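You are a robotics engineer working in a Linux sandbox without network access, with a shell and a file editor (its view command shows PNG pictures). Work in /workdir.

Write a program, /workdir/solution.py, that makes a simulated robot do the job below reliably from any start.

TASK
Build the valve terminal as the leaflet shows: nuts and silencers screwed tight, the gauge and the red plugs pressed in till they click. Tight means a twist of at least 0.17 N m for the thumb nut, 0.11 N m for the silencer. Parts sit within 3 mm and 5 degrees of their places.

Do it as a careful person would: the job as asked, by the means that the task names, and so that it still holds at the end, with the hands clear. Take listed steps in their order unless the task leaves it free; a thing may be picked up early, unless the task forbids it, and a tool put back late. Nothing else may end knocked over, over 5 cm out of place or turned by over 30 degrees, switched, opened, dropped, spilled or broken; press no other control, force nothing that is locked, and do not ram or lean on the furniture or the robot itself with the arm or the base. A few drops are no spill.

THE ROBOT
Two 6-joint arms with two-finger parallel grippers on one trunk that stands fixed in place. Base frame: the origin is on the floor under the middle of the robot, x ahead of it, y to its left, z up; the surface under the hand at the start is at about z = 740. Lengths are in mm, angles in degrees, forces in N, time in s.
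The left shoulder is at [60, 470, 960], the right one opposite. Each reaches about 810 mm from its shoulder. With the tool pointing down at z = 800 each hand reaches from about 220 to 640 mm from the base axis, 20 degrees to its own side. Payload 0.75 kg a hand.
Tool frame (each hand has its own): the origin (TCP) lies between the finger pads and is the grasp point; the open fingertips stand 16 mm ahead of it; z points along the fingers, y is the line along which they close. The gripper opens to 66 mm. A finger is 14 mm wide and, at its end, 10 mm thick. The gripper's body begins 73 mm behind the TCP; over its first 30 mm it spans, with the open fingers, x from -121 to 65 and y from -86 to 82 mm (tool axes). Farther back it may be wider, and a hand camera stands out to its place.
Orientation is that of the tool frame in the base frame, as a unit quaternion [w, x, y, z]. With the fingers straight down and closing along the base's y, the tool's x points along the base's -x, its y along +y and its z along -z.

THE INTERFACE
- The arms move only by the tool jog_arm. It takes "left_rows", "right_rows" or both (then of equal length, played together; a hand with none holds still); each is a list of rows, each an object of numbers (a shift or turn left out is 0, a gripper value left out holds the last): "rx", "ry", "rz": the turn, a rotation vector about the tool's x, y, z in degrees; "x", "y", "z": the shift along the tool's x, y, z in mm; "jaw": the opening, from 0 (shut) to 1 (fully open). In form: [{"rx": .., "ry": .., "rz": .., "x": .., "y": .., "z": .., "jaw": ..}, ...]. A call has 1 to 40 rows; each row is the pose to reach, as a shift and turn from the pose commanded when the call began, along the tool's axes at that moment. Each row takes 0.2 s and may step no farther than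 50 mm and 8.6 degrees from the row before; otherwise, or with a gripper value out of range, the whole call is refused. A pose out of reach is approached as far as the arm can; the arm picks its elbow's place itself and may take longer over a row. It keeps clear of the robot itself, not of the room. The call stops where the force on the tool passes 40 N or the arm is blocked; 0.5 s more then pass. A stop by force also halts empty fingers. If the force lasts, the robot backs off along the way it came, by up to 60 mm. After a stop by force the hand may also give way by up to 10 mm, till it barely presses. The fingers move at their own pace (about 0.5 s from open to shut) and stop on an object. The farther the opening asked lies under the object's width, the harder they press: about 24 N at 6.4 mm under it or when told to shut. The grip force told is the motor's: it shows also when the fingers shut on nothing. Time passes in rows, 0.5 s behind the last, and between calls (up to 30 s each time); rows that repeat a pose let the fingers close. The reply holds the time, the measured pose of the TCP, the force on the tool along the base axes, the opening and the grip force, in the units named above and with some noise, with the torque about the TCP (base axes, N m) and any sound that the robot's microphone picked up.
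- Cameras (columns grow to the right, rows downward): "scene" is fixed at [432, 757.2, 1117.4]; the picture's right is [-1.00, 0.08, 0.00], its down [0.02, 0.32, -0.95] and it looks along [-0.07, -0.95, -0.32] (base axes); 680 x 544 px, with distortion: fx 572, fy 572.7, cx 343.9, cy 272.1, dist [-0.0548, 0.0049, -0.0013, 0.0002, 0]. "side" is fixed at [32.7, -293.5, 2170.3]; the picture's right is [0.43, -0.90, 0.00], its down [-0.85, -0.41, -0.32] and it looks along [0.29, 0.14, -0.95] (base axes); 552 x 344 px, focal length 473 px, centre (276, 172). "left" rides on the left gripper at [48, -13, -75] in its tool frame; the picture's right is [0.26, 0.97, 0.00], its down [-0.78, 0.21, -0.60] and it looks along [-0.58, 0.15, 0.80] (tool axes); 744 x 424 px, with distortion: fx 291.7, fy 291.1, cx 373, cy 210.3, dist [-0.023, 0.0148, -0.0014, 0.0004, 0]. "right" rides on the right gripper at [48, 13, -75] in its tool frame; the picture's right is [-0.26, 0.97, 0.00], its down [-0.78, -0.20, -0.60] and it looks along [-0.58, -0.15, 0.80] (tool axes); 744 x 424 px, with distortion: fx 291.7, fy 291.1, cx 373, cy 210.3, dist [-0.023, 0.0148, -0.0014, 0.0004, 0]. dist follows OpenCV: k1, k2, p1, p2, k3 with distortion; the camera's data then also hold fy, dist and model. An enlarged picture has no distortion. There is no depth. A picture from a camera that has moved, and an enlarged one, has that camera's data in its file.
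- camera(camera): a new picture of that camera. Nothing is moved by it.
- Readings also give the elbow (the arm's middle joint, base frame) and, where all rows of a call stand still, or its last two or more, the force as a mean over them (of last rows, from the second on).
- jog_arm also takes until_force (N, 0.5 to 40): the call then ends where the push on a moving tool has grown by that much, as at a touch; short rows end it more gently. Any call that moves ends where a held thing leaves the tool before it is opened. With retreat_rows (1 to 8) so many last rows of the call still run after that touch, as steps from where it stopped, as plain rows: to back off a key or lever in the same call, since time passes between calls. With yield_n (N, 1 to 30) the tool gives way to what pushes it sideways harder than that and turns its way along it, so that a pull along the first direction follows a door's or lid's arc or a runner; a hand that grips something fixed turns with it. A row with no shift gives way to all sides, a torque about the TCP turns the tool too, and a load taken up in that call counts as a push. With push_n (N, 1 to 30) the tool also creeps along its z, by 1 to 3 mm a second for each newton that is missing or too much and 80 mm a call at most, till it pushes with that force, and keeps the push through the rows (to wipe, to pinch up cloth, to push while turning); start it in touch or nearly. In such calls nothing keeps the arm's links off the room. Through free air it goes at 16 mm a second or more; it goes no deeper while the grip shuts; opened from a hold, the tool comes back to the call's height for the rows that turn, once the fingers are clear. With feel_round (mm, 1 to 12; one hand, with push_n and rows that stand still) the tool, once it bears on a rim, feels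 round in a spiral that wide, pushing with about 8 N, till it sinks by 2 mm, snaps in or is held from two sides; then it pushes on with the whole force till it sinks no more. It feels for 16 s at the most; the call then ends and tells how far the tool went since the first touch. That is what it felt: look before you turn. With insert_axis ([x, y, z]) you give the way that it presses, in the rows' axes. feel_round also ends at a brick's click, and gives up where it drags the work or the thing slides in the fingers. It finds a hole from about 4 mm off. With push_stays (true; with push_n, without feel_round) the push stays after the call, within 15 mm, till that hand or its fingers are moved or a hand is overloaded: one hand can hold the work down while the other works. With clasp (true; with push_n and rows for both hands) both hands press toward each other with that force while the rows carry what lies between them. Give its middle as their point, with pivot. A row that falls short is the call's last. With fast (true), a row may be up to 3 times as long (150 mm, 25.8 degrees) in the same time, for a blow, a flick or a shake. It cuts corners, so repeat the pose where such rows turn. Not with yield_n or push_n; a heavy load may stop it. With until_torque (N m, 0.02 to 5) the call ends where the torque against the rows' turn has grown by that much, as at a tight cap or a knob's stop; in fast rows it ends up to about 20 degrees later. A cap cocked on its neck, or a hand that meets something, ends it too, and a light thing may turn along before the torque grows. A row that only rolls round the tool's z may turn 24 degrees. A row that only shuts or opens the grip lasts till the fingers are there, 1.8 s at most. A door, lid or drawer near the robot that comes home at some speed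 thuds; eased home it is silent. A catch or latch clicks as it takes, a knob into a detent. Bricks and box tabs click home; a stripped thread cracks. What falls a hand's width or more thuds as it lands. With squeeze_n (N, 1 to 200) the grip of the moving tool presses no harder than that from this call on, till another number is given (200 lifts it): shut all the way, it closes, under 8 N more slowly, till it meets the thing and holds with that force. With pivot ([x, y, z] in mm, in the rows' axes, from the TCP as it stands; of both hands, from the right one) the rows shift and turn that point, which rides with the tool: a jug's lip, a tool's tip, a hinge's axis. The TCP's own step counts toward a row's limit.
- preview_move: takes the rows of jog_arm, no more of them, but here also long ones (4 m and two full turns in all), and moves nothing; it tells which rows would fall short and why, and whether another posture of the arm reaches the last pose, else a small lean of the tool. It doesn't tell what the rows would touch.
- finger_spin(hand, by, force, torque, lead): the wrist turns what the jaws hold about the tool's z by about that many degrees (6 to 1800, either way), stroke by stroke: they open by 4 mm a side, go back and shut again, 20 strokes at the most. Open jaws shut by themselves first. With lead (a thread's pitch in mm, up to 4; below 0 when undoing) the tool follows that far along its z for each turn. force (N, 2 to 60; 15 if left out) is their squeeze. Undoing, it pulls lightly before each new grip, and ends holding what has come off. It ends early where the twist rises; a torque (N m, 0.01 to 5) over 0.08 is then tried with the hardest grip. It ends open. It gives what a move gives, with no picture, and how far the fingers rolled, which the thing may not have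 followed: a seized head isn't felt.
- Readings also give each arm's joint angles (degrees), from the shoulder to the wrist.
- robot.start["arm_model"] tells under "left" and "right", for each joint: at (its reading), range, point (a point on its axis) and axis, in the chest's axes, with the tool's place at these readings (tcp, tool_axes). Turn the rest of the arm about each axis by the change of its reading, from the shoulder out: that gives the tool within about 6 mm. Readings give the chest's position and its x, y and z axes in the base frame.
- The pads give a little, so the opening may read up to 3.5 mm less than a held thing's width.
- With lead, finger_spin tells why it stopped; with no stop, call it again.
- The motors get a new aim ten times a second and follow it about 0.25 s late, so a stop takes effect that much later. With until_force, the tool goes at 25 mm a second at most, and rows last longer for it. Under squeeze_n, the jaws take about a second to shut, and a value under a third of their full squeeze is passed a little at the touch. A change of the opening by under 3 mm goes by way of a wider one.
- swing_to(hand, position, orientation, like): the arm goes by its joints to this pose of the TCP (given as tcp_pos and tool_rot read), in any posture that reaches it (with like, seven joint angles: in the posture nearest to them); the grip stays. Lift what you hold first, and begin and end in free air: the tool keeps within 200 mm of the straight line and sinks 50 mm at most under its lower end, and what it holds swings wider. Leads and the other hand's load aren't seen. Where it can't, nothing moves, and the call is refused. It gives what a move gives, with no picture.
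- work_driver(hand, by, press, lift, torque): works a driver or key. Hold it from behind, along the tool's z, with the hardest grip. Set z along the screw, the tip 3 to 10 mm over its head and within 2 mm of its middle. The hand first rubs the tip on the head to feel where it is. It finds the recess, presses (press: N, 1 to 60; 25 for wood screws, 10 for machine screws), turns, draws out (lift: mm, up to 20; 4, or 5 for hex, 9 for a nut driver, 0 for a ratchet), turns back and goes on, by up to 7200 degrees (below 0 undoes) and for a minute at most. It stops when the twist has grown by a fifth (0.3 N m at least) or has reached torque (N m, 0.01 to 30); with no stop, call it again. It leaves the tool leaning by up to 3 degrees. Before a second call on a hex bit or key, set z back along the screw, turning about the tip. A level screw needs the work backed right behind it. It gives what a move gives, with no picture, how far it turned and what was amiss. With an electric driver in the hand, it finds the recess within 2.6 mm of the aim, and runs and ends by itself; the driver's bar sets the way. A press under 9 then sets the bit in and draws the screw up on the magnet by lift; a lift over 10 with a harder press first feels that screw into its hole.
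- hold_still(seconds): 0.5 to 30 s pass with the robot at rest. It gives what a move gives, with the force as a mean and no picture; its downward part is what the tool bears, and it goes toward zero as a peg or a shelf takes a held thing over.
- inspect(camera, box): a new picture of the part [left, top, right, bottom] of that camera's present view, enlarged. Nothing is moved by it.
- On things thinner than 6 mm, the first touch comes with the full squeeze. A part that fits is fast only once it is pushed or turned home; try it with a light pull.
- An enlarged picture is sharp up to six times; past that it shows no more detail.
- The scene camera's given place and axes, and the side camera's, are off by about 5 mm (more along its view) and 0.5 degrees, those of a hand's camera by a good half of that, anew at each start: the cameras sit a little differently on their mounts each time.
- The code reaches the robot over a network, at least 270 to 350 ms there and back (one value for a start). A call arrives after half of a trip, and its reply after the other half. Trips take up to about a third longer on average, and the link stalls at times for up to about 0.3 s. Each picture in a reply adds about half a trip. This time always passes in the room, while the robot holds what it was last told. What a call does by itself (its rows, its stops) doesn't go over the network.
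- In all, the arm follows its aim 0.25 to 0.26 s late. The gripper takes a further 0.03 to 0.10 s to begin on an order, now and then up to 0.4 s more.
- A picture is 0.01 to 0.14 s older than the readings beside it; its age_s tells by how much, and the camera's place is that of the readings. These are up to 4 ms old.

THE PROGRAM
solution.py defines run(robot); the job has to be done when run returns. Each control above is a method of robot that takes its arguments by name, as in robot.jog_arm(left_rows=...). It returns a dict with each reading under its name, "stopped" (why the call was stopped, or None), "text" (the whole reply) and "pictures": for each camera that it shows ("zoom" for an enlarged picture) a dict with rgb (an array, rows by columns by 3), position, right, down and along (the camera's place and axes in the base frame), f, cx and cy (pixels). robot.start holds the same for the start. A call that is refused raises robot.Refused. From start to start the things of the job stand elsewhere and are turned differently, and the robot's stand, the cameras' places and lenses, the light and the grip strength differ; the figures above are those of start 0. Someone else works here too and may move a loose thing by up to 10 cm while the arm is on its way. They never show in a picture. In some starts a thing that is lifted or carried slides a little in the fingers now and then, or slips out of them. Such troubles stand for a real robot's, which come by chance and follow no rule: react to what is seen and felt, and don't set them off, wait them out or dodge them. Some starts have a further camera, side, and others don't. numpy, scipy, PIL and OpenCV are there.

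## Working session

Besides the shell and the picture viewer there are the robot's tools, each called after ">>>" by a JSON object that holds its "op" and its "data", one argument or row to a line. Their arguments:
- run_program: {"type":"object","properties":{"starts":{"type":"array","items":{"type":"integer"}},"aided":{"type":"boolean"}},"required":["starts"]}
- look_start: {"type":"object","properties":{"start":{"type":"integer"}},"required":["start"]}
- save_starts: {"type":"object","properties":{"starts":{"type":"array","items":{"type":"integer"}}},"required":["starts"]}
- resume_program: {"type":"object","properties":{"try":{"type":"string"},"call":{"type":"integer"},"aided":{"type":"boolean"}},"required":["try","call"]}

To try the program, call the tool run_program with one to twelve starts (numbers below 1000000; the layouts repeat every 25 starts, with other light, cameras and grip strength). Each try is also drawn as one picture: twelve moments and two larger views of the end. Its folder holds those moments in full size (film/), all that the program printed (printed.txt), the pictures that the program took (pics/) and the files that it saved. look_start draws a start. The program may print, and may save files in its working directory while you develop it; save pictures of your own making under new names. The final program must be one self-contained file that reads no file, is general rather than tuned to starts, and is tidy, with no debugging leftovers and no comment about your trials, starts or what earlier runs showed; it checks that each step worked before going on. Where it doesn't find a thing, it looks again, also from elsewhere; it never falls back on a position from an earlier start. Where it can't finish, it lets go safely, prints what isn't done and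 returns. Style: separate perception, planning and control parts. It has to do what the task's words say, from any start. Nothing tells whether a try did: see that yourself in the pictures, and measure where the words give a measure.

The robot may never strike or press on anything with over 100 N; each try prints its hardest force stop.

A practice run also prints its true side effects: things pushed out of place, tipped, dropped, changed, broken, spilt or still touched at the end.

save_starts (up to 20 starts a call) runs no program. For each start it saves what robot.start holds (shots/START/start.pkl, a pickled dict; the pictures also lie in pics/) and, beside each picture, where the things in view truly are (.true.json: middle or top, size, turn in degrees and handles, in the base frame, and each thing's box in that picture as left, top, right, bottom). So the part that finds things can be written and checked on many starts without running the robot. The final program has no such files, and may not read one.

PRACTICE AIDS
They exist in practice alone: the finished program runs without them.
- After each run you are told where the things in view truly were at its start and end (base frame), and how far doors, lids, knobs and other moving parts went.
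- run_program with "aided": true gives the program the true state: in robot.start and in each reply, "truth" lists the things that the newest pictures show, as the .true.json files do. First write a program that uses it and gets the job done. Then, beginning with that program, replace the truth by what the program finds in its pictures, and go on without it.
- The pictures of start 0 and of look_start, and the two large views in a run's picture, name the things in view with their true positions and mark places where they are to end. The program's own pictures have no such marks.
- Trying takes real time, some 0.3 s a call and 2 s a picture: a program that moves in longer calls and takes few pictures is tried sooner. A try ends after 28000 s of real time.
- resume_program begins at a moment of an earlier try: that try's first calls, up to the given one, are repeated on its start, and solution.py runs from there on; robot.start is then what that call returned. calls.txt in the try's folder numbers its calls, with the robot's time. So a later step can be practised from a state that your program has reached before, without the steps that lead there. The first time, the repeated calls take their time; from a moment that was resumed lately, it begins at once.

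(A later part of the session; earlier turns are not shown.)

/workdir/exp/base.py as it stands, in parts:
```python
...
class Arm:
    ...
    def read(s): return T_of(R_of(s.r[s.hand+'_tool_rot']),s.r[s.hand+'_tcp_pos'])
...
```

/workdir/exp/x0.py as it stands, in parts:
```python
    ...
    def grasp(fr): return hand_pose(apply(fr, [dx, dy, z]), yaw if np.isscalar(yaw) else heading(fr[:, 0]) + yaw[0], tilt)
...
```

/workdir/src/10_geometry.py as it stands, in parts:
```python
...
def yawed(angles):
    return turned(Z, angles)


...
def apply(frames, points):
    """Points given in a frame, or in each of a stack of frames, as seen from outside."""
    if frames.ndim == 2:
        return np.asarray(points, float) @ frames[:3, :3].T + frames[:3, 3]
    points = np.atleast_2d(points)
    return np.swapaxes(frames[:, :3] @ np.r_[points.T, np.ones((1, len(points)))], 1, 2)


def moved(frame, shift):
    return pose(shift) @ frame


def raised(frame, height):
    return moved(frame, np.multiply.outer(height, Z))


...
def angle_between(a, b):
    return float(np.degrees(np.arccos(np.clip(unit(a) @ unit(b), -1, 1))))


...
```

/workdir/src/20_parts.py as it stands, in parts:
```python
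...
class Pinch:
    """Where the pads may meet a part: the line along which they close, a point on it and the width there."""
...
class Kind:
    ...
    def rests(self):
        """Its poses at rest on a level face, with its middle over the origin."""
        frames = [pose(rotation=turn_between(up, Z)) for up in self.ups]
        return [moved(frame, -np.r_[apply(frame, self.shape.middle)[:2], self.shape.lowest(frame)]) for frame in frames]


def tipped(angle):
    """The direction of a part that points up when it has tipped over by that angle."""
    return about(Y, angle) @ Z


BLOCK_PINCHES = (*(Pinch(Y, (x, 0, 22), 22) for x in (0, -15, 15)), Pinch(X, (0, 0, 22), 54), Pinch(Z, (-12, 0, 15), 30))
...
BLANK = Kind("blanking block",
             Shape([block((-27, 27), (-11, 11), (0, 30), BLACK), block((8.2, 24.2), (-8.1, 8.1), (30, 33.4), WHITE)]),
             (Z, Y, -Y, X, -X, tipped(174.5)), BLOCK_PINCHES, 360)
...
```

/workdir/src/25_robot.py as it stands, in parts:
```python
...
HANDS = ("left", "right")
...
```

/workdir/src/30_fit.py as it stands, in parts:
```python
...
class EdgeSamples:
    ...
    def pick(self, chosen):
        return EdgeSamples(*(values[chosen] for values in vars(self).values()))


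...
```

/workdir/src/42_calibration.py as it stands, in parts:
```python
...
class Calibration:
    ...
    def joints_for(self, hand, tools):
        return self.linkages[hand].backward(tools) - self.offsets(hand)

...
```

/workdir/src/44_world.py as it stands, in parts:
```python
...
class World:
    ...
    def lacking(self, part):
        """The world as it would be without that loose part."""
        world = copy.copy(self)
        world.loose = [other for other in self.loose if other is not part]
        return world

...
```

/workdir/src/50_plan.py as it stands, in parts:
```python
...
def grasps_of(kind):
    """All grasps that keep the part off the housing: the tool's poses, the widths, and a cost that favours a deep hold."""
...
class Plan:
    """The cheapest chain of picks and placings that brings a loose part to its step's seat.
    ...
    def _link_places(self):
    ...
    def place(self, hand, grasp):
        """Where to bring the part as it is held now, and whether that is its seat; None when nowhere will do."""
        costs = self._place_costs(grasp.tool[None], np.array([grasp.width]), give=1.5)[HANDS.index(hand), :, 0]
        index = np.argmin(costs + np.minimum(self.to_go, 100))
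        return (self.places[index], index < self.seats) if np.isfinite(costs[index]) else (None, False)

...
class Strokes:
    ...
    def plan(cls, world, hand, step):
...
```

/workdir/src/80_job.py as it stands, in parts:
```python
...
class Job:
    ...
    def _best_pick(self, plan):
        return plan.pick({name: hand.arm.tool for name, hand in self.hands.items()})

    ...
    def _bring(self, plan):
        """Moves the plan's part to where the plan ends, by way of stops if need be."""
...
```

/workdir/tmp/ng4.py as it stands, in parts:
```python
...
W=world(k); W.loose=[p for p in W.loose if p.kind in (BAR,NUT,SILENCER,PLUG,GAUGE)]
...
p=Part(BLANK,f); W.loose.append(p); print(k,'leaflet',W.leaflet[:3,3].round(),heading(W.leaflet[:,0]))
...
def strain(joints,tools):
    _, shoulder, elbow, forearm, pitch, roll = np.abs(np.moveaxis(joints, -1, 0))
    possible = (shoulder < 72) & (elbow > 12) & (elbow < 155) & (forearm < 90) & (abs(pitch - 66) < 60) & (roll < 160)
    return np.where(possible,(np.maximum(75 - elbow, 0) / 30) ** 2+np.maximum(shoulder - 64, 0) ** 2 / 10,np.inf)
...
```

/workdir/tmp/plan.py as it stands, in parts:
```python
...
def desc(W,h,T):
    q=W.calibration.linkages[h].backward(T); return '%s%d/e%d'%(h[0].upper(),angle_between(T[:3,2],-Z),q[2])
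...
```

```bash
cd /workdir && cat src/60_arm.py; sed -n 45,81p src/25_robot.py; sed -n 58,135p src/20_parts.py
```

```text
# ======================================================================================
# Control: one arm, whose joints rest short of their aim by their friction
# ======================================================================================

class Trouble(Exception):
    """Something did not go as planned."""


def quaternion(rotation):
    x, y, z, w = Rotation.from_matrix(rotation).as_quat()
    return [float(w), float(x), float(y), float(z)]


class Arm:
    """`aim` is what the joints were last told, `joints` what they read, and `tool` is where the hand truly is.

    `way` is the direction in which each joint last moved, and `heard` gathers the sounds picked up."""

    RUN_UP = np.array([0.4, 0.7, 0.8, 0.8, 0.8, 0.8])
    STIFFNESS = np.array([1.5, 4.6, 4.0, 0.25, 0.65, 0.25])
    MOST_SHOULDER = 69.8
    LIGHT_PUSH = 1.5
    REFUSED = "refused"
    CENTRE = np.zeros(3)

    def __init__(self, robot, hand, calibration):
        self.robot, self.hand, self.calibration = robot, hand, calibration
        self.linkage = calibration.linkages[hand]
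        self.heard = ""
        self.free_twists = [0.07] * 3
        self._read(robot.start)
        self.aim = self.joints
        self.way = np.ones(6)

    def _read(self, reply):
        coarse = np.delete(reply[self.hand + "_joint angles"], 2)
        fine = self.linkage.backward(read_pose(reply, self.hand), coarse)
        self.joints = coarse if np.abs(fine - coarse).max() > 1 else fine
        self.opening = reply[self.hand + "_gripper_width"]
        self.is_squeezing = reply[self.hand + "_finger_force"] > 5
        self.torque = np.array(reply[self.hand + "_wrist_torque"])
        self.heard += str(reply.get("heard") or "")

    @property
    def tool(self):
        return self.calibration.tool(self.hand, self.joints)

    def joints_for(self, tools):
        return self.calibration.joints_for(self.hand, tools)

    @property
    def roll(self):
        """The wrist's reading, counted in the way that tightens a screw."""
        return self.joints[5] * self.linkage.sense[5]

    def roll_for(self, tool):
        return self.joints_for(tool)[5] * self.linkage.sense[5]

    @property
    def twist(self):
        """The torque against tightening, the wrist's own friction included."""
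        return -self.torque @ self.tool[:3, 2]

    @property
    def friction(self):
        """The twist that shows when the wrist rolls against nothing."""
        return float(np.clip(np.median(self.free_twists), 0.04, 0.15))

    @property
    def has_clicked(self):
        """Whether a part has been heard to snap in, and not to pop out since."""
        return self.heard.rfind("snap") > self.heard.rfind("pop")

    def _lag(self, way, joints):
        """How far beyond their aim joints rest that have been rising (way 1) or falling (-1), or on average (0)."""
        reach = self.linkage.reach(joints)
        rising = np.array([-0.15, 0.002 * (reach - 330), -0.08, -0.22, -0.15, -0.2])
        falling = np.array([0.17, 0.0055 * reach, 0.8, 0.18, 0.28, 0.2])
        return (rising * (1 + way) + falling * (1 - way)) / 2

    def _within_range(self, aim):
        return np.clip(aim, [-170, -100, 16, -170, 5, -172], [170, self.MOST_SHOULDER, 172, 170, 124, 172])

    def jog(self, rows, **options):
        """Returns why the move was stopped or refused, if it was."""
        try:
            reply = self.robot.jog_arm(**{self.hand + "_rows": rows}, **options)
        except self.robot.Refused:
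            return self.REFUSED
        self._read(reply)
        return reply["stopped"]

    def _settle(self, stopped, aim):
        """Takes note of the aim with which a move ended; one that was stopped or fell short is a trouble."""
        self.aim = aim
        if stopped or np.abs(self.joints - aim).max() > 8:
            self.aim = self.joints
            self._swing_to(self.resting_aim(self.joints))
            raise Trouble(f"the {self.hand} arm did not get where it should ({stopped or 'it fell short'})")

    def _swing_to(self, aim):
        """Returns why the move was stopped or refused, if it was."""
        tool = self.linkage.forward(aim)
        try:
            reply = self.robot.swing_to(hand=self.hand, position=tool[:3, 3].tolist(),
                                        orientation=quaternion(tool[:3, :3]), like=np.insert(aim, 2, 0).tolist())
        except self.robot.Refused:
            return self.REFUSED
        self._read(reply)
        self.aim = self.joints if reply["stopped"] else aim
        return reply["stopped"]

    def play(self, aims, opening=None):
        """Sends joint aims as rows, with more rows between those that lie far apart."""
        steps, last = [], self.aim
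        for aim in map(self._within_range, aims):
            tools = [self.linkage.forward(joints) for joints in np.linspace(last, aim, 5)]
            change = 4 * np.max([np.abs(pose_twist(inverse(a) @ b)) for a, b in itertools.pairwise(tools)], axis=0)
            count = int(max(np.linalg.norm(change[:3]) / 44, np.linalg.norm(change[3:]) / 7.7,
                            np.abs(aim - last).max() / 8)) + 1
            steps += list(np.linspace(last, aim, count + 1)[1:])
            last = aim
        for first in range(0, len(steps), 40):
            back = inverse(self.linkage.forward(self.aim))
            rows = [dict(zip(("x", "y", "z", "rx", "ry", "rz"), pose_twist(back @ self.linkage.forward(aim)).tolist()))
                    for aim in steps[first:first + 40]]
            if opening is not None:
                rows[0]["jaw"] = float(np.clip(opening / FULL_OPENING, 0, 1))
            self._settle(self.jog(rows), steps[first:first + 40][-1])

    def swing(self, aim):
        """Aims at these joint angles by the robot's own means, which is more exact than rows and makes the aim known."""
        aim = self._within_range(aim)
        stopped = self._swing_to(aim)
        if stopped == self.REFUSED:
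            self.play([aim] * 2)
        else:
            self._settle(stopped, aim)

    def follow(self, path, opening=None):
        """Follows joint angles, each joint's aim leading it by its lag."""
        aims, turning_point = [], self.joints
        for joints in path:
            self.way = np.where((joints - turning_point) * self.way < -0.15, -self.way, self.way)
            turning_point = np.where((joints - turning_point) * self.way > 0, joints, turning_point)
            aims.append(joints - self._lag(self.way, joints))
        self.play(aims + aims[-1:], opening)

    def go_straight(self, tool, step=9.0):
        begin = self.tool
        change = pose_twist(inverse(begin) @ tool)
        count = int(max(np.linalg.norm(change[:3]) / step, np.linalg.norm(change[3:]) / 5)) + 1
        self.follow([self.joints_for(begin @ twist_pose(change * share)) for share in np.linspace(0, 1, count + 1)[1:]])

    def travel(self, tools, goal, opening=None):
        """Goes straight up to the first pose, along them all and straight down to the goal."""
        if tools[0, 2, 3] > self.tool[2, 3] + 4:
            self.go_straight(tools[0])
        self.follow(self.joints_for(tools[1:]), opening)
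        if tools[-1, 2, 3] > goal[2, 3] + 2:
            self.go_straight(goal)

    def _jacobian(self, tip):
        """How one degree of each joint shifts the tip (a point in the tool's frame) and turns the tool."""
        twists = self.linkage.twists(self.joints + self.calibration.offsets(self.hand))
        return adjoint(pose(-apply(self.tool, tip))) @ twists

    def arrive(self, tool, tip=CENTRE):
        """Comes to the pose with a short run-up that leaves all joints ready to go on downward.

        Waist and forearm are left ready for opposite sides, so that `steer` can go either way."""
        goal = self.joints_for(tool)
        way = np.where(self.joints_for(raised(tool, -10)) - goal < -0.05, -1.0, 1.0)
        shifts = self._jacobian(tip)[:3]
        way[:3] = -way[3] * np.sign(shifts[:, 0] @ shifts[:, 3]), 1, 1
        self.swing(goal - way * self.RUN_UP - self._lag(-way, goal))
        self.swing(goal - self._lag(way, goal))
        self.way = way
        note("arrive", self.miss(tool, tip), self.joints - goal, self.joints - self.aim)

    def miss(self, tool, tip=CENTRE):
        """The shift of the tip and the turn that would bring the hand to the pose, in the base frame."""
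        now = self.tool
        return np.r_[apply(tool, tip) - apply(now, tip), turn_vector(tool[:3, :3] @ now[:3, :3].T)]

    def height_over(self, tool, tip=CENTRE):
        return -self.miss(tool, tip)[2]

    def aside_of(self, tool, tip=CENTRE):
        return np.hypot(*self.miss(tool, tip)[:2])

    def steer(self, tool, tip, lever):
        """Steps toward a near pose without turning any joint back. An error of yaw counts as at `lever` mm."""
        weights = np.array([1, 1, 0.4, 0.5, 0.5, np.radians(max(lever, 15))])
        steps = nnls(weights[:, None] * self._jacobian(tip) * self.way, weights * self.miss(tool, tip))[0]
        self.swing(self.aim + steps * self.way)
        note("steer", self.miss(tool, tip))

    def descend(self, tool, tip=CENTRE, lever=20.0, to=0.0, give=3.0):
        """Steers down till the tip is `to` mm above its place in that pose, or till something holds it back by `give`
        mm. Returns the height that is left."""
        height, held_back = self.height_over(tool, tip), 0.0
        for _ in range(20):
            if height < to + 0.5 or held_back > give:
                break
            wanted = max(to, height - np.clip(0.55 * (height - to), 2.2, 12))
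            self.steer(raised(tool, wanted), tip, lever)
            step, height = height - wanted, self.height_over(tool, tip)
            held_back = np.clip(held_back + height - wanted, -4, np.inf if height - wanted > 0.5 * step else 0)
        return height

    def resting_aim(self, joints):
        """The aim at which the arm stays at these joint angles and presses on nothing."""
        return joints - self._lag(0, joints)

    def relax(self):
        self.swing(self.resting_aim(self.joints))

    def lean(self):
        """Gets the arm ready to sink, pressing down lightly and to no side."""
        aim = self.joints - self._lag(np.eye(6)[1], self.joints)
        self.swing(aim - np.degrees(self._jacobian(self.CENTRE)[2]) / 1000 * self.LIGHT_PUSH / self.STIFFNESS)

    def grip(self, opening):
        self.play([self.aim] * 2, opening)

    def swivel(self, axis, angle):
        """Turns the hand about the z axis of that frame, keeping whatever push it has."""
        tools = axis @ yawed(np.linspace(0, angle, int(abs(angle) / 7) + 2)) @ inverse(axis) @ self.tool
        self.play(self.joints_for(tools) + self.aim - self.joints)

    def _rolled_aim(self, by):
        return self.aim + np.eye(6)[5] * by * self.linkage.sense[5]

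    def spin(self, by, pace, until_torque=None):
        """Rolls the hand by `pace` degrees a row; returns whether the torque stopped it."""
        rows = [{"rz": float(angle)} for angle in np.linspace(0, by, int(abs(by) / pace) + 2)[1:]]
        stopped = self.jog(rows, **({"until_torque": until_torque} if until_torque else {}))
        resisted = "torque grew" in str(stopped)
        if resisted:
            self._swing_to(self.resting_aim(self.joints))
        else:
            self._settle(stopped, self._rolled_aim(by))
            if by > 0:
                self.free_twists.append(self.twist)
        return resisted

    def wrench(self, by):
        """Rolls the hand a little further, and returns the twist that it then puts on what it holds."""
        self.swing(self._rolled_aim(by))
        return self.twist - self.friction

    def feel_in(self, force):
        """Lets the robot feel round for a hole, push the part in and stay on it; returns whether it felt it go in."""
        downward = -self.linkage.forward(self.joints)[2, :3]
        stopped = self.jog([{}] * 3, push_n=force, feel_round=4, insert_axis=downward.tolist())
        self.aim = self.joints
        self.lean()
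        return "sank" in str(stopped)
    def _places(self, joints):
        q = joints * self.sense
        upper = about(Z, q[0]) @ about(Y, q[1])
        elbow = self.shoulder + upper @ [UPPER_ARM[0], 0, UPPER_ARM[1]]
        fore = upper @ about(Y, q[2]) @ about(Z, q[3])
        wrist = elbow + FOREARM * fore[:, 2]
        tool = fore @ about(Y, q[4]) @ about(Z, q[5])
        return pose(elbow, upper), pose(wrist, fore), pose(wrist + WRIST_TO_TCP * tool[:, 2], tool)

    def forward(self, joints):
        return self._places(joints)[2]

    @staticmethod
    def reach(joints):
        """How far out from the shoulder the wrist is."""
        shoulder, elbow = np.radians(joints[1:3])
        return UPPER_ARM[0] * np.cos(shoulder) + UPPER_ARM[1] * np.sin(shoulder) + FOREARM * np.sin(shoulder + elbow)

    def twists(self, joints):
        """How one degree of each joint moves the tool: six columns of twists in the base frame."""
        elbow, wrist, tool = (frame[:3].T for frame in self._places(joints))
        axes = np.array([Z, elbow[1], elbow[1], wrist[2], wrist[1], tool[2]]) * self.sense[:, None]
        places = np.array([self.shoulder, self.shoulder, elbow[3], wrist[3], wrist[3], wrist[3]])
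        return np.c_[np.radians(np.cross(places, axes)), axes].T

    def backward(self, tools, near=None):
        """Joint angles for poses of the tool, elbow up and wrist bent down; the arm stretches for those too far."""
        x, y, z = np.moveaxis(tools[..., :3, 3] - WRIST_TO_TCP * tools[..., :3, 2] - self.shoulder, -1, 0)
        upper, offset = np.hypot(*UPPER_ARM), np.arctan2(*UPPER_ARM)
        bend = np.arccos(np.clip((x * x + y * y + z * z - upper ** 2 - FOREARM ** 2) / (2 * upper * FOREARM), -1, 1))
        lean = np.arctan2(np.hypot(x, y), z) - np.arctan2(FOREARM * np.sin(bend), upper + FOREARM * np.cos(bend))
        arm = np.degrees([np.arctan2(y, x), lean - offset, bend + offset])
        rest = about(Y, -arm[1] - arm[2]) @ about(Z, -arm[0]) @ tools[..., :3, :3]
        wrist = np.degrees([np.arctan2(rest[..., 1, 2], rest[..., 0, 2]), np.arccos(np.clip(rest[..., 2, 2], -1, 1)),
                            np.arctan2(rest[..., 2, 1], -rest[..., 2, 0])])
        joints = np.moveaxis(np.concatenate([arm, wrist]), 0, -1) * self.sense
        return joints if near is None else near + wrap(joints - near)


@dataclass
class Pinch:
    """Where the pads may meet a part: the line along which they close, a point on it and the width there."""
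    axis: np.ndarray
    point: tuple
    width: float


@dataclass(eq=False)
class Kind:
    """A sort of part. Its shape's first solid has the colour that gives it away.

    `ups` are its own directions that may point up when it rests, and `alike` is the turn about z
    after which it fits its seat just the same (0 for any turn)."""
    name: str
    shape: Shape
    ups: tuple
    pinches: tuple
    alike: float
    is_round: bool = False

    def rests(self):
        """Its poses at rest on a level face, with its middle over the origin."""
        frames = [pose(rotation=turn_between(up, Z)) for up in self.ups]
        return [moved(frame, -np.r_[apply(frame, self.shape.middle)[:2], self.shape.lowest(frame)]) for frame in frames]


def tipped(angle):
    """The direction of a part that points up when it has tipped over by that angle."""
    return about(Y, angle) @ Z


BLOCK_PINCHES = (*(Pinch(Y, (x, 0, 22), 22) for x in (0, -15, 15)), Pinch(X, (0, 0, 22), 54), Pinch(Z, (-12, 0, 15), 30))


def valve_kind(name, colour):
    return Kind(name, valve_shape(colour), (Z, Y, -Y, X, -X, tipped(153.6)), BLOCK_PINCHES, 360)


BLUE_VALVE = valve_kind("blue valve", BLUE)
GREEN_VALVE = valve_kind("green valve", GREEN)
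ORANGE_VALVE = valve_kind("orange valve", ORANGE)
BLANK = Kind("blanking block",
             Shape([block((-27, 27), (-11, 11), (0, 30), BLACK), block((8.2, 24.2), (-8.1, 8.1), (30, 33.4), WHITE)]),
             (Z, Y, -Y, X, -X, tipped(174.5)), BLOCK_PINCHES, 360)
BAR = Kind("clamp bar",
           Shape([block((-8, 8), (-102, 102), (0, 10), BRASS)]
                 + [paint(circle(3.7, 10, (0, y)), (70, 55, 25)) for y in (90, -90)]),
           (Z, X), (Pinch(X, (0, 0, 6.2), 16), Pinch(Z, (0, 0, 5), 10)), 180)
NUT = Kind("thumb nut",
           Shape([rod(12.2, (7, 18.2), BLACK), rod(7.5, (0, 7), BLACK),
                  paint(circle(3.3, 18.2, corners=16), (8, 8, 8))]),
           (Z, X, -Z, tipped(56)), (Pinch(Y, (0, 0, 12.6), 24.4), Pinch(Z, (0, 0, 9.1), 18.2)), 0, True)
SILENCER = Kind("silencer",
                Shape([rod(8.5, (22.5, 43.2), BRONZE, top_radius=6.3), rod(9.8, (7.6, 22.5), OLIVE),
                       rod(4.9, (0, 7.6), OLIVE), rod(6.3, (43.2, 45), BRONZE, top_radius=4.7)]),
                (Z, X), (Pinch(Y, (0, 0, 17), 19.6), Pinch(Z, (0, 0, 22.5), 45)), 0, True)
GAUGE = Kind("gauge",
             Shape([rod(17.9, (17, DIAL_HEIGHT), BLACK, corners=32), rod(3.7, (0, 8), OLIVE), rod(6.4, (8, 17), OLIVE),
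                    paint(circle(15.9, DIAL_HEIGHT, corners=32), WHITE)]),
             (Z, X, -Z, tipped(50.5)), (Pinch(Y, (0, 0, 26), 35.8), Pinch(Z, (0, 0, 17.4), 34.8)), 360, True)
PLUG = Kind("red plug",
            Shape([rod(6, (8.8, 25.6), RED), rod(2.8, (0, 8.8), RED), rod(6, (25.6, 27), RED, top_radius=4.7)]),
            (Z, X), (Pinch(Y, (0, 0, 19), 12), Pinch(Z, (0, 0, 13.5), 27)), 0, True)
KINDS = (BLUE_VALVE, GREEN_VALVE, ORANGE_VALVE, BAR, BLANK, GAUGE, SILENCER, PLUG, NUT)


@dataclass
class Thread:
    """How far above its seat a screw's thread starts, how high on it the fingertips go, and the twist that is tight."""
    length: float
    hold: float
    twist: float
    pitch: float = 1.0
```

```bash
cd /workdir && cat src/42_calibration.py; cat exp/dev.py; sed -n 215,275p src/70_skills.py
```

```text
# ======================================================================================
# Perception: where the hands and their cameras truly are
# ======================================================================================

def read_pose(reply, hand):
    w, x, y, z = reply[hand + "_tool_rot"]
    return pose(reply[hand + "_tcp_pos"], Rotation.from_quat([x, y, z, w]).as_matrix())


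class Calibration:
    """Each joint's offset, each camera's shift on its mount and the manifold's pose, from sightings of the manifold."""

    ARM_DOUBT = (1.5, 1.5, 2.0, 4.0, 4.0, 4.0, 2.5, 2.5, 2.5, 0.3, 0.3, 0.3)
    MANIFOLD_DOUBT = (200.0, 200.0, 1.0, 0.005, 0.005, 20.0)
    AHEAD = pose((400, -60, TABLE_TOP + MANIFOLD_HEIGHT))
    MISFIT = spread(0.3, 0.3, 0.3, 0.12, 0.12, 0.1)

    def __init__(self, start):
        self.linkages = {hand: Linkage(hand, start) for hand in HANDS}
        self.nominal_mounts = {hand: inverse(read_pose(start, hand)) @ Picture(start["pictures"][hand]).frame
                               for hand in HANDS}
        self.prior = spread(*(2 * self.ARM_DOUBT + self.MANIFOLD_DOUBT))
        self.covariance = self.prior
        self.values = np.zeros(30)
        self.sightings = []

    def offsets(self, hand):
        return self.values[12 * HANDS.index(hand):][:6]

    def mount(self, hand):
        return self.nominal_mounts[hand] @ twist_pose(self.values[12 * HANDS.index(hand) + 6:][:6])

    def tool(self, hand, joints):
        return self.linkages[hand].forward(joints + self.offsets(hand))

    def joints_for(self, hand, tools):
        return self.linkages[hand].backward(tools) - self.offsets(hand)

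    def camera(self, hand, joints):
        return self.tool(hand, joints) @ self.mount(hand)

    def joints_of_picture(self, hand, picture, near):
        return self.linkages[hand].backward(picture.frame @ inverse(self.nominal_mounts[hand]), near)

    def knows(self, hand):
        return sum(sighting[0] == hand for sighting in self.sightings)

    @property
    def station(self):
        return self.AHEAD @ twist_pose(self.values[24:])

    def _predict(self, hand, joints):
        """The manifold's pose in the camera's frame, and how each value moves it in its own frame."""
        seen = inverse(self.camera(hand, joints)) @ self.station
        jacobian = np.zeros((6, 30))
        first = 12 * HANDS.index(hand)
        twists = self.linkages[hand].twists(joints + self.offsets(hand))
        jacobian[:, first:first + 6] = -adjoint(inverse(self.station)) @ twists
        jacobian[:, first + 6:first + 12] = -adjoint(inverse(seen))
        jacobian[:, 24:] = np.eye(6)
        return seen, jacobian

    def expect(self, hand, joints):
        """The manifold's pose in the camera's frame, with its covariance."""
        seen, jacobian = self._predict(hand, joints)
        return seen, jacobian @ self.covariance @ jacobian.T + 4 * self.MISFIT

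    def learn(self, hand, joints, fit):
        weight = np.linalg.inv(np.linalg.inv(fit.information + 1e-6 * np.eye(6)) + self.MISFIT)
        self.sightings.append((hand, joints, fit.frame, weight))
        for _ in range(6):
            information = np.linalg.inv(self.prior)
            pull = -information @ self.values
            for hand, joints, frame, weight in self.sightings:
                seen, jacobian = self._predict(hand, joints)
                miss = pose_twist(inverse(seen) @ frame)
                if len(self.sightings) > 8:
                    weight = weight / (1 + miss @ weight @ miss / 30)
                information += jacobian.T @ weight @ jacobian
                pull += jacobian.T @ weight @ miss
            self.covariance = np.linalg.inv(information)
            step = self.covariance @ pull
            self.values = self.values + step
            if np.abs(step).max() < 0.2:
                break


def onto_level(picture, camera, pixels, height):
    """Where the rays through the pixels meet the level plane at that height."""
    rays = picture.rays(np.asarray(pixels, float)) @ camera[:3, :3].T
    return camera[:3, 3] + rays * ((height - camera[2, 3]) / np.minimum(rays[..., 2:], -1e-3))


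def find_port_grid(picture, camera):
    """The manifold's pose in the camera's frame, from the two rows of blue ports; None when they don't show."""
    red, green, blue = np.moveaxis(picture.rgb.astype(np.float32) + 8, 2, 0)
    mask = (blue > 1.4 * red) & (blue > 1.12 * green) & (blue > 60)
    stats = cv2.connectedComponentsWithStats(mask.astype(np.uint8))[2][1:]
    whole = picture.shows(stats[:, :2], 1) & picture.shows(stats[:, :2] + stats[:, 2:4], 1)
    stats = stats[whole & (stats[:, 4] > 15) & (stats[:, 4] < 2500)]
    pixels = stats[:, :2] + (stats[:, 2:4] - 1) / 2
    top = TABLE_TOP + MANIFOLD_HEIGHT
    spots = onto_level(picture, camera, pixels, top + PORT_TOP) @ [1, 1j, 0]
    ports = grid(PORTS, VALVE_PLACES, [PORT_TOP - 0.5])
    gaskets = grid((-12, 4, 20), VALVE_PLACES, [0])[None] + 6 * Y
    pattern = (ports - ports[0]) @ [1, 1j, 0]
    lens = np.array([[picture.f, 0, picture.centre[0]], [0, picture.f, picture.centre[1]], [0, 0, 1]])
    best, darkest = None, 0.9
    for first, last in itertools.permutations(spots, 2):
        scale = (last - first) / pattern[4]
        misses = np.abs((first + scale * pattern)[:, None] - spots)
        met = misses.min(1) < 6
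        if not 0.7 < abs(scale) < 1.4 or met.sum() < 9:
            continue
        guess = inverse(camera) @ pose((first.real, first.imag, top)) @ yawed(np.angle(scale, True)) @ pose(-ports[0])
        vector, shift = cv2.solvePnPRefineLM(ports[met], pixels[misses.argmin(1)[met]], lens, None,
                                             cv2.Rodrigues(guess[:3, :3])[0], guess[:3, 3:].copy())
        frame = pose(shift[:, 0], cv2.Rodrigues(vector)[0])
        brightness = np.mean(picture.colours_at(picture.project(apply(frame, gaskets)), 1)[..., 0])
        beside = np.mean(picture.colours_at(picture.project(apply(frame, gaskets + 8 * Y)), 0.5)[..., 0])
        if brightness / beside < darkest:
            best, darkest = frame, brightness / beside
    return best


# ---- development only ----
import pickle, time, traceback
np.set_printoptions(precision=2, suppress=True, linewidth=200)
NOTES = []
CLOCK = [0, 0.0]
TRUTH = []
TIME_CAP = [1e9]
def note(*a):
    import io
    s = io.StringIO(); print('[%d %.0f]' % tuple(CLOCK), *[round(x, 2) if isinstance(x, float) else x for x in a], file=s); NOTES.append(s.getvalue())
def pack(reply):
    r = dict(reply)
    if r.get('pictures'):
        r['pictures'] = {k: {**{a: b for a, b in p.items() if a != 'rgb'}, 'png': cv2.imencode('.png', np.ascontiguousarray(p['rgb'][:, :, ::-1]), [cv2.IMWRITE_PNG_COMPRESSION, 1])[1]} for k, p in r['pictures'].items()}
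    return r
def unpack(reply):
    r = dict(reply)
    if r.get('pictures'):
        r['pictures'] = {k: {**p, 'rgb': cv2.imdecode(p['png'], 1)[:, :, ::-1]} for k, p in r['pictures'].items()}
    return r
class EndOfLog(BaseException): pass
def load_log(run):
    import glob
    with open(glob.glob('/workdir/runs/%s*/log.pkl' % run)[0], 'rb') as f:
        while True:
            try: x = pickle.load(f)
            except EOFError: return
            if isinstance(x, list): yield from x
            else: yield x
class Recorder:
    """Logs calls; the first `upto` calls are answered from an old log."""
    def __init__(s, robot, old=None, upto=0):
        s.robot, s.old, s.upto, s.n = robot, old, upto, 0
        s.start = unpack(next(old)[2]) if old else robot.start
        s.Refused = robot.Refused if robot else ValueError
        s.file = open('log.pkl', 'wb') if robot else None
        s.write(('start', {}, pack(s.start)))
    def write(s, entry):
        s.n += 1
        if s.file: pickle.dump(entry, s.file); s.file.flush()
    def __getattr__(s, name):
        def call(**kw):
            n = s.n; CLOCK[0] = n
            if n <= s.upto:
                entry = next(s.old, None)
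                if entry is None: raise EndOfLog()
                if entry[0] != name: note('REPLAY DIFFERS', n, name, entry[0]); print(NOTES[-1]); raise EndOfLog()
                s.write(entry); r = entry[2]
                if isinstance(r, str): raise s.Refused(r)
                r = unpack(r)
            else:
                if s.robot is None: raise EndOfLog()
                try: r = getattr(s.robot, name)(**kw)
                except s.Refused as e:
                    s.write((name, kw, str(e))); note('REFUSED', name, e); raise
                s.write((name, kw, pack(r)))
            if 'time' in r: CLOCK[1] = r['time']
            if name == 'camera': TRUTH[:] = r.get('truth') or []
            if name == 'inspect': TRUTH.extend(r.get('truth') or [])
            if CLOCK[1] > TIME_CAP[0]: print('time cap'); raise EndOfLog()
            extra = [l for l in r.get('text', '').split('\n') if l and not l.startswith(('time', 'left_', 'right_', 'chest', 'left joints allow', 'right joints allow', 'truth', 'stops so far'))]
            if extra and name not in ('camera', 'inspect'): note('TEXT', name, ' | '.join(extra)[:400])
            return r
        return call
REPLAY = None
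def dev_run(robot, job):
    old, upto = (load_log(REPLAY[0]), REPLAY[1]) if REPLAY else (None, 0)
    rec = Recorder(robot, old, upto)
    try: job(rec)
    except EndOfLog: pass
    except Exception: note(traceback.format_exc()); print(traceback.format_exc()[-400:])
    finally:
        note('CPU', time.process_time())
        if robot is not None: open('notes.txt', 'w').write(''.join(NOTES))
    return rec
DEV_STOP = True
DRAW = None
SHAPE_NAMES = {id(MANIFOLD): 'manifold', **{id(k.shape): k.name for k in KINDS}}
def draw(pic, bodies, others, up):
    im = pic.rgb[:, :, ::-1].copy()
    for i, b in enumerate(bodies):
        s = sample_edges(pic, b, bodies[:i] + bodies[i + 1:] + others, up, 3, 1)
        for p, c in zip(s.pixels, s.contrast):
            q = np.round(p).astype(int); im[q[1], q[0]] = (0, 255, 255) if np.linalg.norm(c) > 10 else (255, 0, 255)
    return im
def note_fit(eye, shape, guess, fit, others):
    note('fit', SHAPE_NAMES[id(shape)], fit.support, fit.samples, pose_twist(inverse(guess) @ fit.frame))
    if DRAW and DRAW[0] <= CLOCK[0] <= DRAW[1]:
        for k, pic in enumerate(eye.pictures):
            cv2.imwrite('/workdir/tmp/v/%04d_%d_%s_%d.png' % (CLOCK[0], len(NOTES), SHAPE_NAMES[id(shape)].split()[0], k), draw(pic, [Body(shape, fit.frame)], others, inverse(eye.camera)[:3, 2]))
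def note_truth(tag, kind, frame, eye):
    names = {BAR: 'clamp bar', NUT: 'thumb nut', SILENCER: 'silencer', PLUG: 'blanking plug', GAUGE: 'pressure gauge', BLANK: 'blanking block'}
    items = [t for t in TRUTH if t['name'] == names.get(kind, 'solenoid valve')]
    if frame is None: note('truth', tag, kind.name, 'unseen', [(t['centre'], t['yaw'], t['tilt']) for t in items][:3])
    elif items:
        middle = apply(frame, kind.shape.middle); t = min(items, key=lambda t: np.linalg.norm(middle - t['centre']))
        note('truth', tag, eye.hand, kind.name, middle - t['centre'], 'yaw', wrap(heading(frame[:, 0]) - t['yaw'] - 90), 'tilt', angle_between(frame[:3, 2], Z), t['tilt'], t['centre'], t['yaw'])
            note("set on", height, arm.miss(tool, self.tip))
            if height < 2.5:
                return True
        return False

    def _press(self, step, tool):
        """Presses the part into its port; returns whether it clicked."""
        self.arm.heard = ""
        self.arm.descend(tool, self.tip, self.lever, to=step.entry - 3, give=1.5)
        note("press", self.arm.miss(tool, self.tip))
        for force in self.PUSHES:
            if not self.arm.has_clicked:
                self.arm.feel_in(force)
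                note("pressed", force, self.arm.miss(tool, self.tip), self.arm.heard)
        return self.arm.has_clicked

    def _start_thread(self, step, tool):
        """Lowers the part till it bears on its thread; returns whether it got there."""
        length = step.thread.length
        height = self.arm.descend(tool, self.tip, self.lever, to=length - 1, give=2)
        note("thread", height, self.arm.miss(tool, self.tip))
        highest = length + 0.4 * (step.entry - length)
        if height > highest and self.arm.feel_in(self.PUSHES[0]):
            highest = length + 3.5
        note("felt", highest, self.arm.miss(tool, self.tip))
        return self.arm.height_over(tool, self.tip) < highest and self.arm.aside_of(tool, self.tip) < 5

    def check_seat(self, step):
        """Looks at the step's seat, from elsewhere too if need be, and notes in the world what is there."""
        world, sightings = self.world, []
        world.expect_seated(step)
        for view in self.SEAT_VIEWS:
            target = apply(world.station @ step.seat, (0, 0, 20))
            self.move_to(view_pose(world.calibration, self.name, target, *view), FULL_OPENING, stay_clear=True)
            offset = self.eye.seated_part(step)
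            note("check", step, world.seated[step], None if offset is None else pose_twist(offset))
            if offset is not None and step.sits_right(offset) and (step.fixing != "press" or step in world.fast):
                world.see_height(step, offset[2, 3])
                return
            sightings += [] if offset is None else [offset]
        if step not in world.fast or len(sightings) > 1:
            world.unseat(step, sightings[-1] if sightings else None)


# ======================================================================================
# Control: screwing
# ======================================================================================

class Screwing:
    """Turns a part that sits on its thread, stroke by stroke, and counts the turns to know its height."""

    RESISTANCE = 0.1
    SNUG, TO_SPARE = 0.12, 0.08
    WAITING_HEIGHT, EASED_HEIGHT = 0.7, 0.33

    def __init__(self, hand, step):
        self.hand, self.arm, self.world, self.step = hand, hand.arm, hand.world, step
        self.strokes = Strokes.plan(self.world, hand.name, step)
        self.height = self.world.seated[step]
        self.per_mm = 360 / step.thread.pitch
        self.has_hold = False
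```

```bash
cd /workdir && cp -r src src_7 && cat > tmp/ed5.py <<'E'
import sys
sys.path.insert(0,'/workdir/tmp'); from sub import sub
sub('20','''    after which it fits its seat just the same (0 for any turn)."""''','''    after which it fits its seat just the same (0 for any turn). `nips` are pinches close to its edges."""''')
sub('20','''    is_round: bool = False
''','''    is_round: bool = False
    nips: tuple = ()
''')
sub('20','''Pinch(Z, (-12, 0, 15), 30))
''','''Pinch(Z, (-12, 0, 15), 30))
BLOCK_NIPS = (*(Pinch(Y, (x, 0, z), 22) for x in (-21, 21) for z in (6, 24)),
              *(Pinch(X, (0, y, z), 54) for y in (-5.5, 5.5) for z in (6, 15, 24)),
              *(Pinch(Z, (x, y, 15), 30) for x in (-21, -4) for y in (-5.5, 5.5)))
''')
sub('20','tipped(153.6)), BLOCK_PINCHES, 360)','tipped(153.6)), BLOCK_PINCHES, 360, nips=BLOCK_NIPS)')
sub('20','tipped(174.5)), BLOCK_PINCHES, 360)','tipped(174.5)), BLOCK_PINCHES, 360, nips=BLOCK_NIPS)')
sub('50','''def grasps_of(kind):
''','''def grasps_of(kind, with_nips=False, lean_step=7.5):
''')
sub('50','for pinch in kind.pinches:','for pinch in kind.pinches + kind.nips * with_nips:')
sub('50','2 * (kind.is_round and not across)\n','2 * (kind.is_round and not across)\n        extra += 3 * any(pinch is nip for nip in kind.nips)\n')
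sub('50','np.arange(0, 360, 7.5)) @ pose','np.arange(0, 360, lean_step)) @ pose')
sub('50','def strain(joints, tools):','def strain(joints, tools, least_pitch=16.0):')
sub('50','''    possible = (shoulder < 69.2) & (elbow > 26) & (elbow < 155) & (forearm < 90) & (abs(pitch - 66) < 50) & (roll < 160)
''','''    possible = (shoulder < 69.2) & (elbow > 26) & (elbow < 155) & (forearm < 90) & (roll < 160)
    possible &= (pitch > least_pitch) & (pitch < 116)
''')
sub('50','''    MOST_SLANT = 58.0
''','''    MOST_SLANT = 58.0
    LEAST_PITCH = 16.0
''')
sub('50','''        self.grasps, self.widths, self.grasp_costs = grasps_of(self.kind)
        self.sunk = 0.0
        self._link_places()
''','''        self.grasps, self.widths, self.grasp_costs = self._grasps()
        self.sunk = 0.0
        self._link_places()

    def _grasps(self):
        return grasps_of(self.kind)

    def _needs_slant(self):
        return not self.part.is_upright
''')
sub('50','''        if not self.part.is_upright:
            around''','''        if self._needs_slant():
            around''')
sub('50','''        costs = np.max([[strain(self.calibration.joints_for(hand, raised(tools, height)), tools) for hand in HANDS]
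                        for height in {0.0, approach}], axis=0)''','''        costs = np.max([[strain(self.calibration.joints_for(hand, raised(tools, height)), tools, self.LEAST_PITCH)
                         for hand in HANDS] for height in {0.0, approach}], axis=0)''')
sub('50','''@dataclass
class Strokes:''','''class FarPlan(Plan):
    """Fetches a part from the end of the arms' reach to a free place: the hand lies flatter and may nip its near edge."""

    MOST_SLANT = 68.0
    LEAST_PITCH = 8.0

    def __init__(self, world, part):
        super().__init__(world, part, None)

    def _grasps(self):
        """Of a finer choice of grasps, those in which the hand slants and closes about level as the part now lies."""
        tools, widths, costs = grasps_of(self.kind, with_nips=True, lean_step=2.5)
        _, closing, pointing = (self.part.frame[2, :3] @ tools[:, :3, :3]).T
        slant = np.degrees(np.arccos(np.clip(-pointing, -1, 1)))
        chosen = (slant > 34) & (slant < self.MOST_SLANT) & (np.abs(closing) < 0.4)
        return tools[chosen], widths[chosen], costs[chosen]

    def _needs_slant(self):
        return True


@dataclass
class Strokes:''')
sub('80','''        """Brings the handiest part into the step's seat; a neighbour that bars all grasps is first put aside."""''','''        """Brings the handiest part into the step's seat."""''')
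sub('80','''            neighbours = world.neighbours(plan.part)
            if not neighbours:
                raise
            obstacles = (other for other in neighbours if self._best_pick(Plan(world.lacking(other), plan.part, step)))
            self._bring(Plan(world, next(obstacles, neighbours[0]), None, away_from=plan.part.body))
            self._bring(Plan(world, plan.part, step))
''','''            self._bring(self._remedy(plan.part, step))
            self._bring(Plan(world, plan.part, step))
''')
sub('80','''    def _fill(self, step):''','''    def _remedy(self, part, step):
        """A plan for a part that can't be grasped: a neighbour that is in the way is put aside, or it is fetched nearer."""
        world, neighbours = self.world, self.world.neighbours(part)
        obstacle = next((other for other in neighbours if self._best_pick(Plan(world.lacking(other), part, step))), None)
        if obstacle is None:
            fetching = FarPlan(world, part)
            if not neighbours or self._best_pick(fetching):
                return fetching
        return Plan(world, obstacle or neighbours[0], None, away_from=part.body)

    def _fill(self, step):''')
E
python3 tmp/ed5.py && cat > tmp/ng6.py <<'E'
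import sys,resource
argv=sys.argv
exec(open('tmp/ng4.py').read().split("t=time.time(); P=Plan")[0])
def d(pk): return pk and (round(float(pk.cost),1),pk.is_askew,int(pk.grasp.width),desc(W,pk.hand,pk.tool),W.calibration.joints_for(pk.hand,pk.tool).round().tolist())
for flip,rest_,off in ([(0,0,0),(0,0,-1.5),(0,0,-3),(0,0,-4.5)] if k==24 else [(0,1,-1.5),(180,2,-1.5),(0,2,-3),(180,1,-4.5)]):
    g=yawed(yaw+flip)@BLANK.rests()[rest_]; p.frame=moved(g,np.r_[np.array(at)-apply(g,BLANK.shape.middle)[:2],740])
    W.calibration.values[[1,13]]=off
    t=time.time(); F=FarPlan(W,p); pk=F.pick(now); print(k,flip,rest_,off,len(F.grasps),len(F.places),'%.0fs'%(time.time()-t),d(pk),end=' ')
    if pk:
        fr,_=F.place(pk.hand,pk.grasp); print('->',fr[:3,3].round(),'%.0f'%angle_between(fr[:3,2],Z),W.calibration.joints_for(pk.hand,fr@pk.grasp.tool).round().tolist(),end='')
    print(' MB',resource.getrusage(0).ru_maxrss//1024,flush=True); del F
E
(timeout 70 ./py tmp/ng6.py 24 > tmp/o24.txt 2>&1 & timeout 70 ./py tmp/ng6.py 4 > tmp/o4.txt 2>&1; wait); cat tmp/o24.txt tmp/o4.txt; cat exp/main.py exp/askew.py; free -m
```

```text
24 leaflet [876. -56. 740.] 8.0
24 0 0 0 3920 120 4s (11.6, False, 54, 'L54/e46', [32.0, 69.0, 46.0, -57.0, 22.0, 69.0]) -> [364. 172. 740.] 0 [24.0, 55.0, 76.0, 42.0, 89.0, -142.0] MB 160
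24 0 0 -1.5 3920 120 3s None  MB 163
24 0 0 -3 3920 120 3s None  MB 163
24 0 0 -4.5 3920 120 3s None  MB 163
4 leaflet [ 760. -136.  740.] -10.0
4 0 1 -1.5 3360 600 6s (6.6, False, 30, 'R55/e54', [34.0, 68.0, 55.0, 72.0, 20.0, -84.0]) -> [ 560. -558.  767.] 90 [-23.0, 52.0, 70.0, 33.0, 78.0, 54.0] MB 226
4 180 2 -1.5 3360 600 6s (8.6, False, 54, 'L52/e54', [42.0, 67.0, 54.0, -41.0, 11.0, 46.0]) -> [408. 230. 751.] 90 [18.0, 58.0, 73.0, 36.0, 91.0, -145.0] MB 231
4 0 2 -3 3360 600 5s (7.3, False, 54, 'L54/e54', [42.0, 69.0, 55.0, -59.0, 9.0, 64.0]) -> [394. 222. 740.] 0 [28.0, 54.0, 73.0, 16.0, 88.0, 23.0] MB 231
4 180 1 -4.5 3360 600 4s (14.6, False, 54, 'L54/e56', [42.0, 69.0, 57.0, -61.0, 9.0, 66.0]) -> [394. 222. 740.] 0 [28.0, 56.0, 71.0, 16.0, 89.0, 23.0] MB 231
job = run
def run(robot): dev_run(robot, job)

TIME_CAP[0] = 520
FORCE = [0]
_poses = Plan._poses_when_held
def forced(self):
    for frame, opening, cost in _poses(self):
        if not FORCE[0] or self.part.is_upright or (opening and abs(cost - 3 - FORCE[0] / 10) < 0.01):
            yield frame, opening, cost
Plan._poses_when_held = forced
def job(robot):
    J = Job(robot); W = J.world
    J._calibrate(); J._survey(PLUG)
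    part = next(p for p in W.loose if not p.is_upright); kind, at = part.kind, part.middle
    on_plate = np.linalg.norm((at - apply(W.station, (-62, -220, 0)))[:2]) < 15
    step = [s for s in STEPS if s.kind is kind][0]
    troubled = False
    for size in (0,) * 6 if on_plate else (30, 45, 20, 40):
        FORCE[0] = size
        try:
            if troubled: J._review(); J._survey(kind)
            part = min(W.loose_of(kind), key=lambda p: p.is_upright * 1000 + np.linalg.norm(p.middle - at))
            note('ROUND', size, part.middle, part.is_upright)
            if part.is_upright and not on_plate: break
            plan = Plan(W, part, step if on_plate else None)
            if not on_plate:
                plan.to_go = np.where(plan.places[:, 2, 2] > 0.9, 50.0, 0.0)
            J._bring(plan); troubled = False
            note('BROUGHT', size)
            if on_plate: break
        except Trouble as t:
            note('TROUBLE', t); troubled = True
    for hand in J.hands.values(): hand.get_free()
               total        used        free      shared  buff/cache   available
Mem:            3984         344        2935          13         937        3640
Swap:              0           0           0
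```

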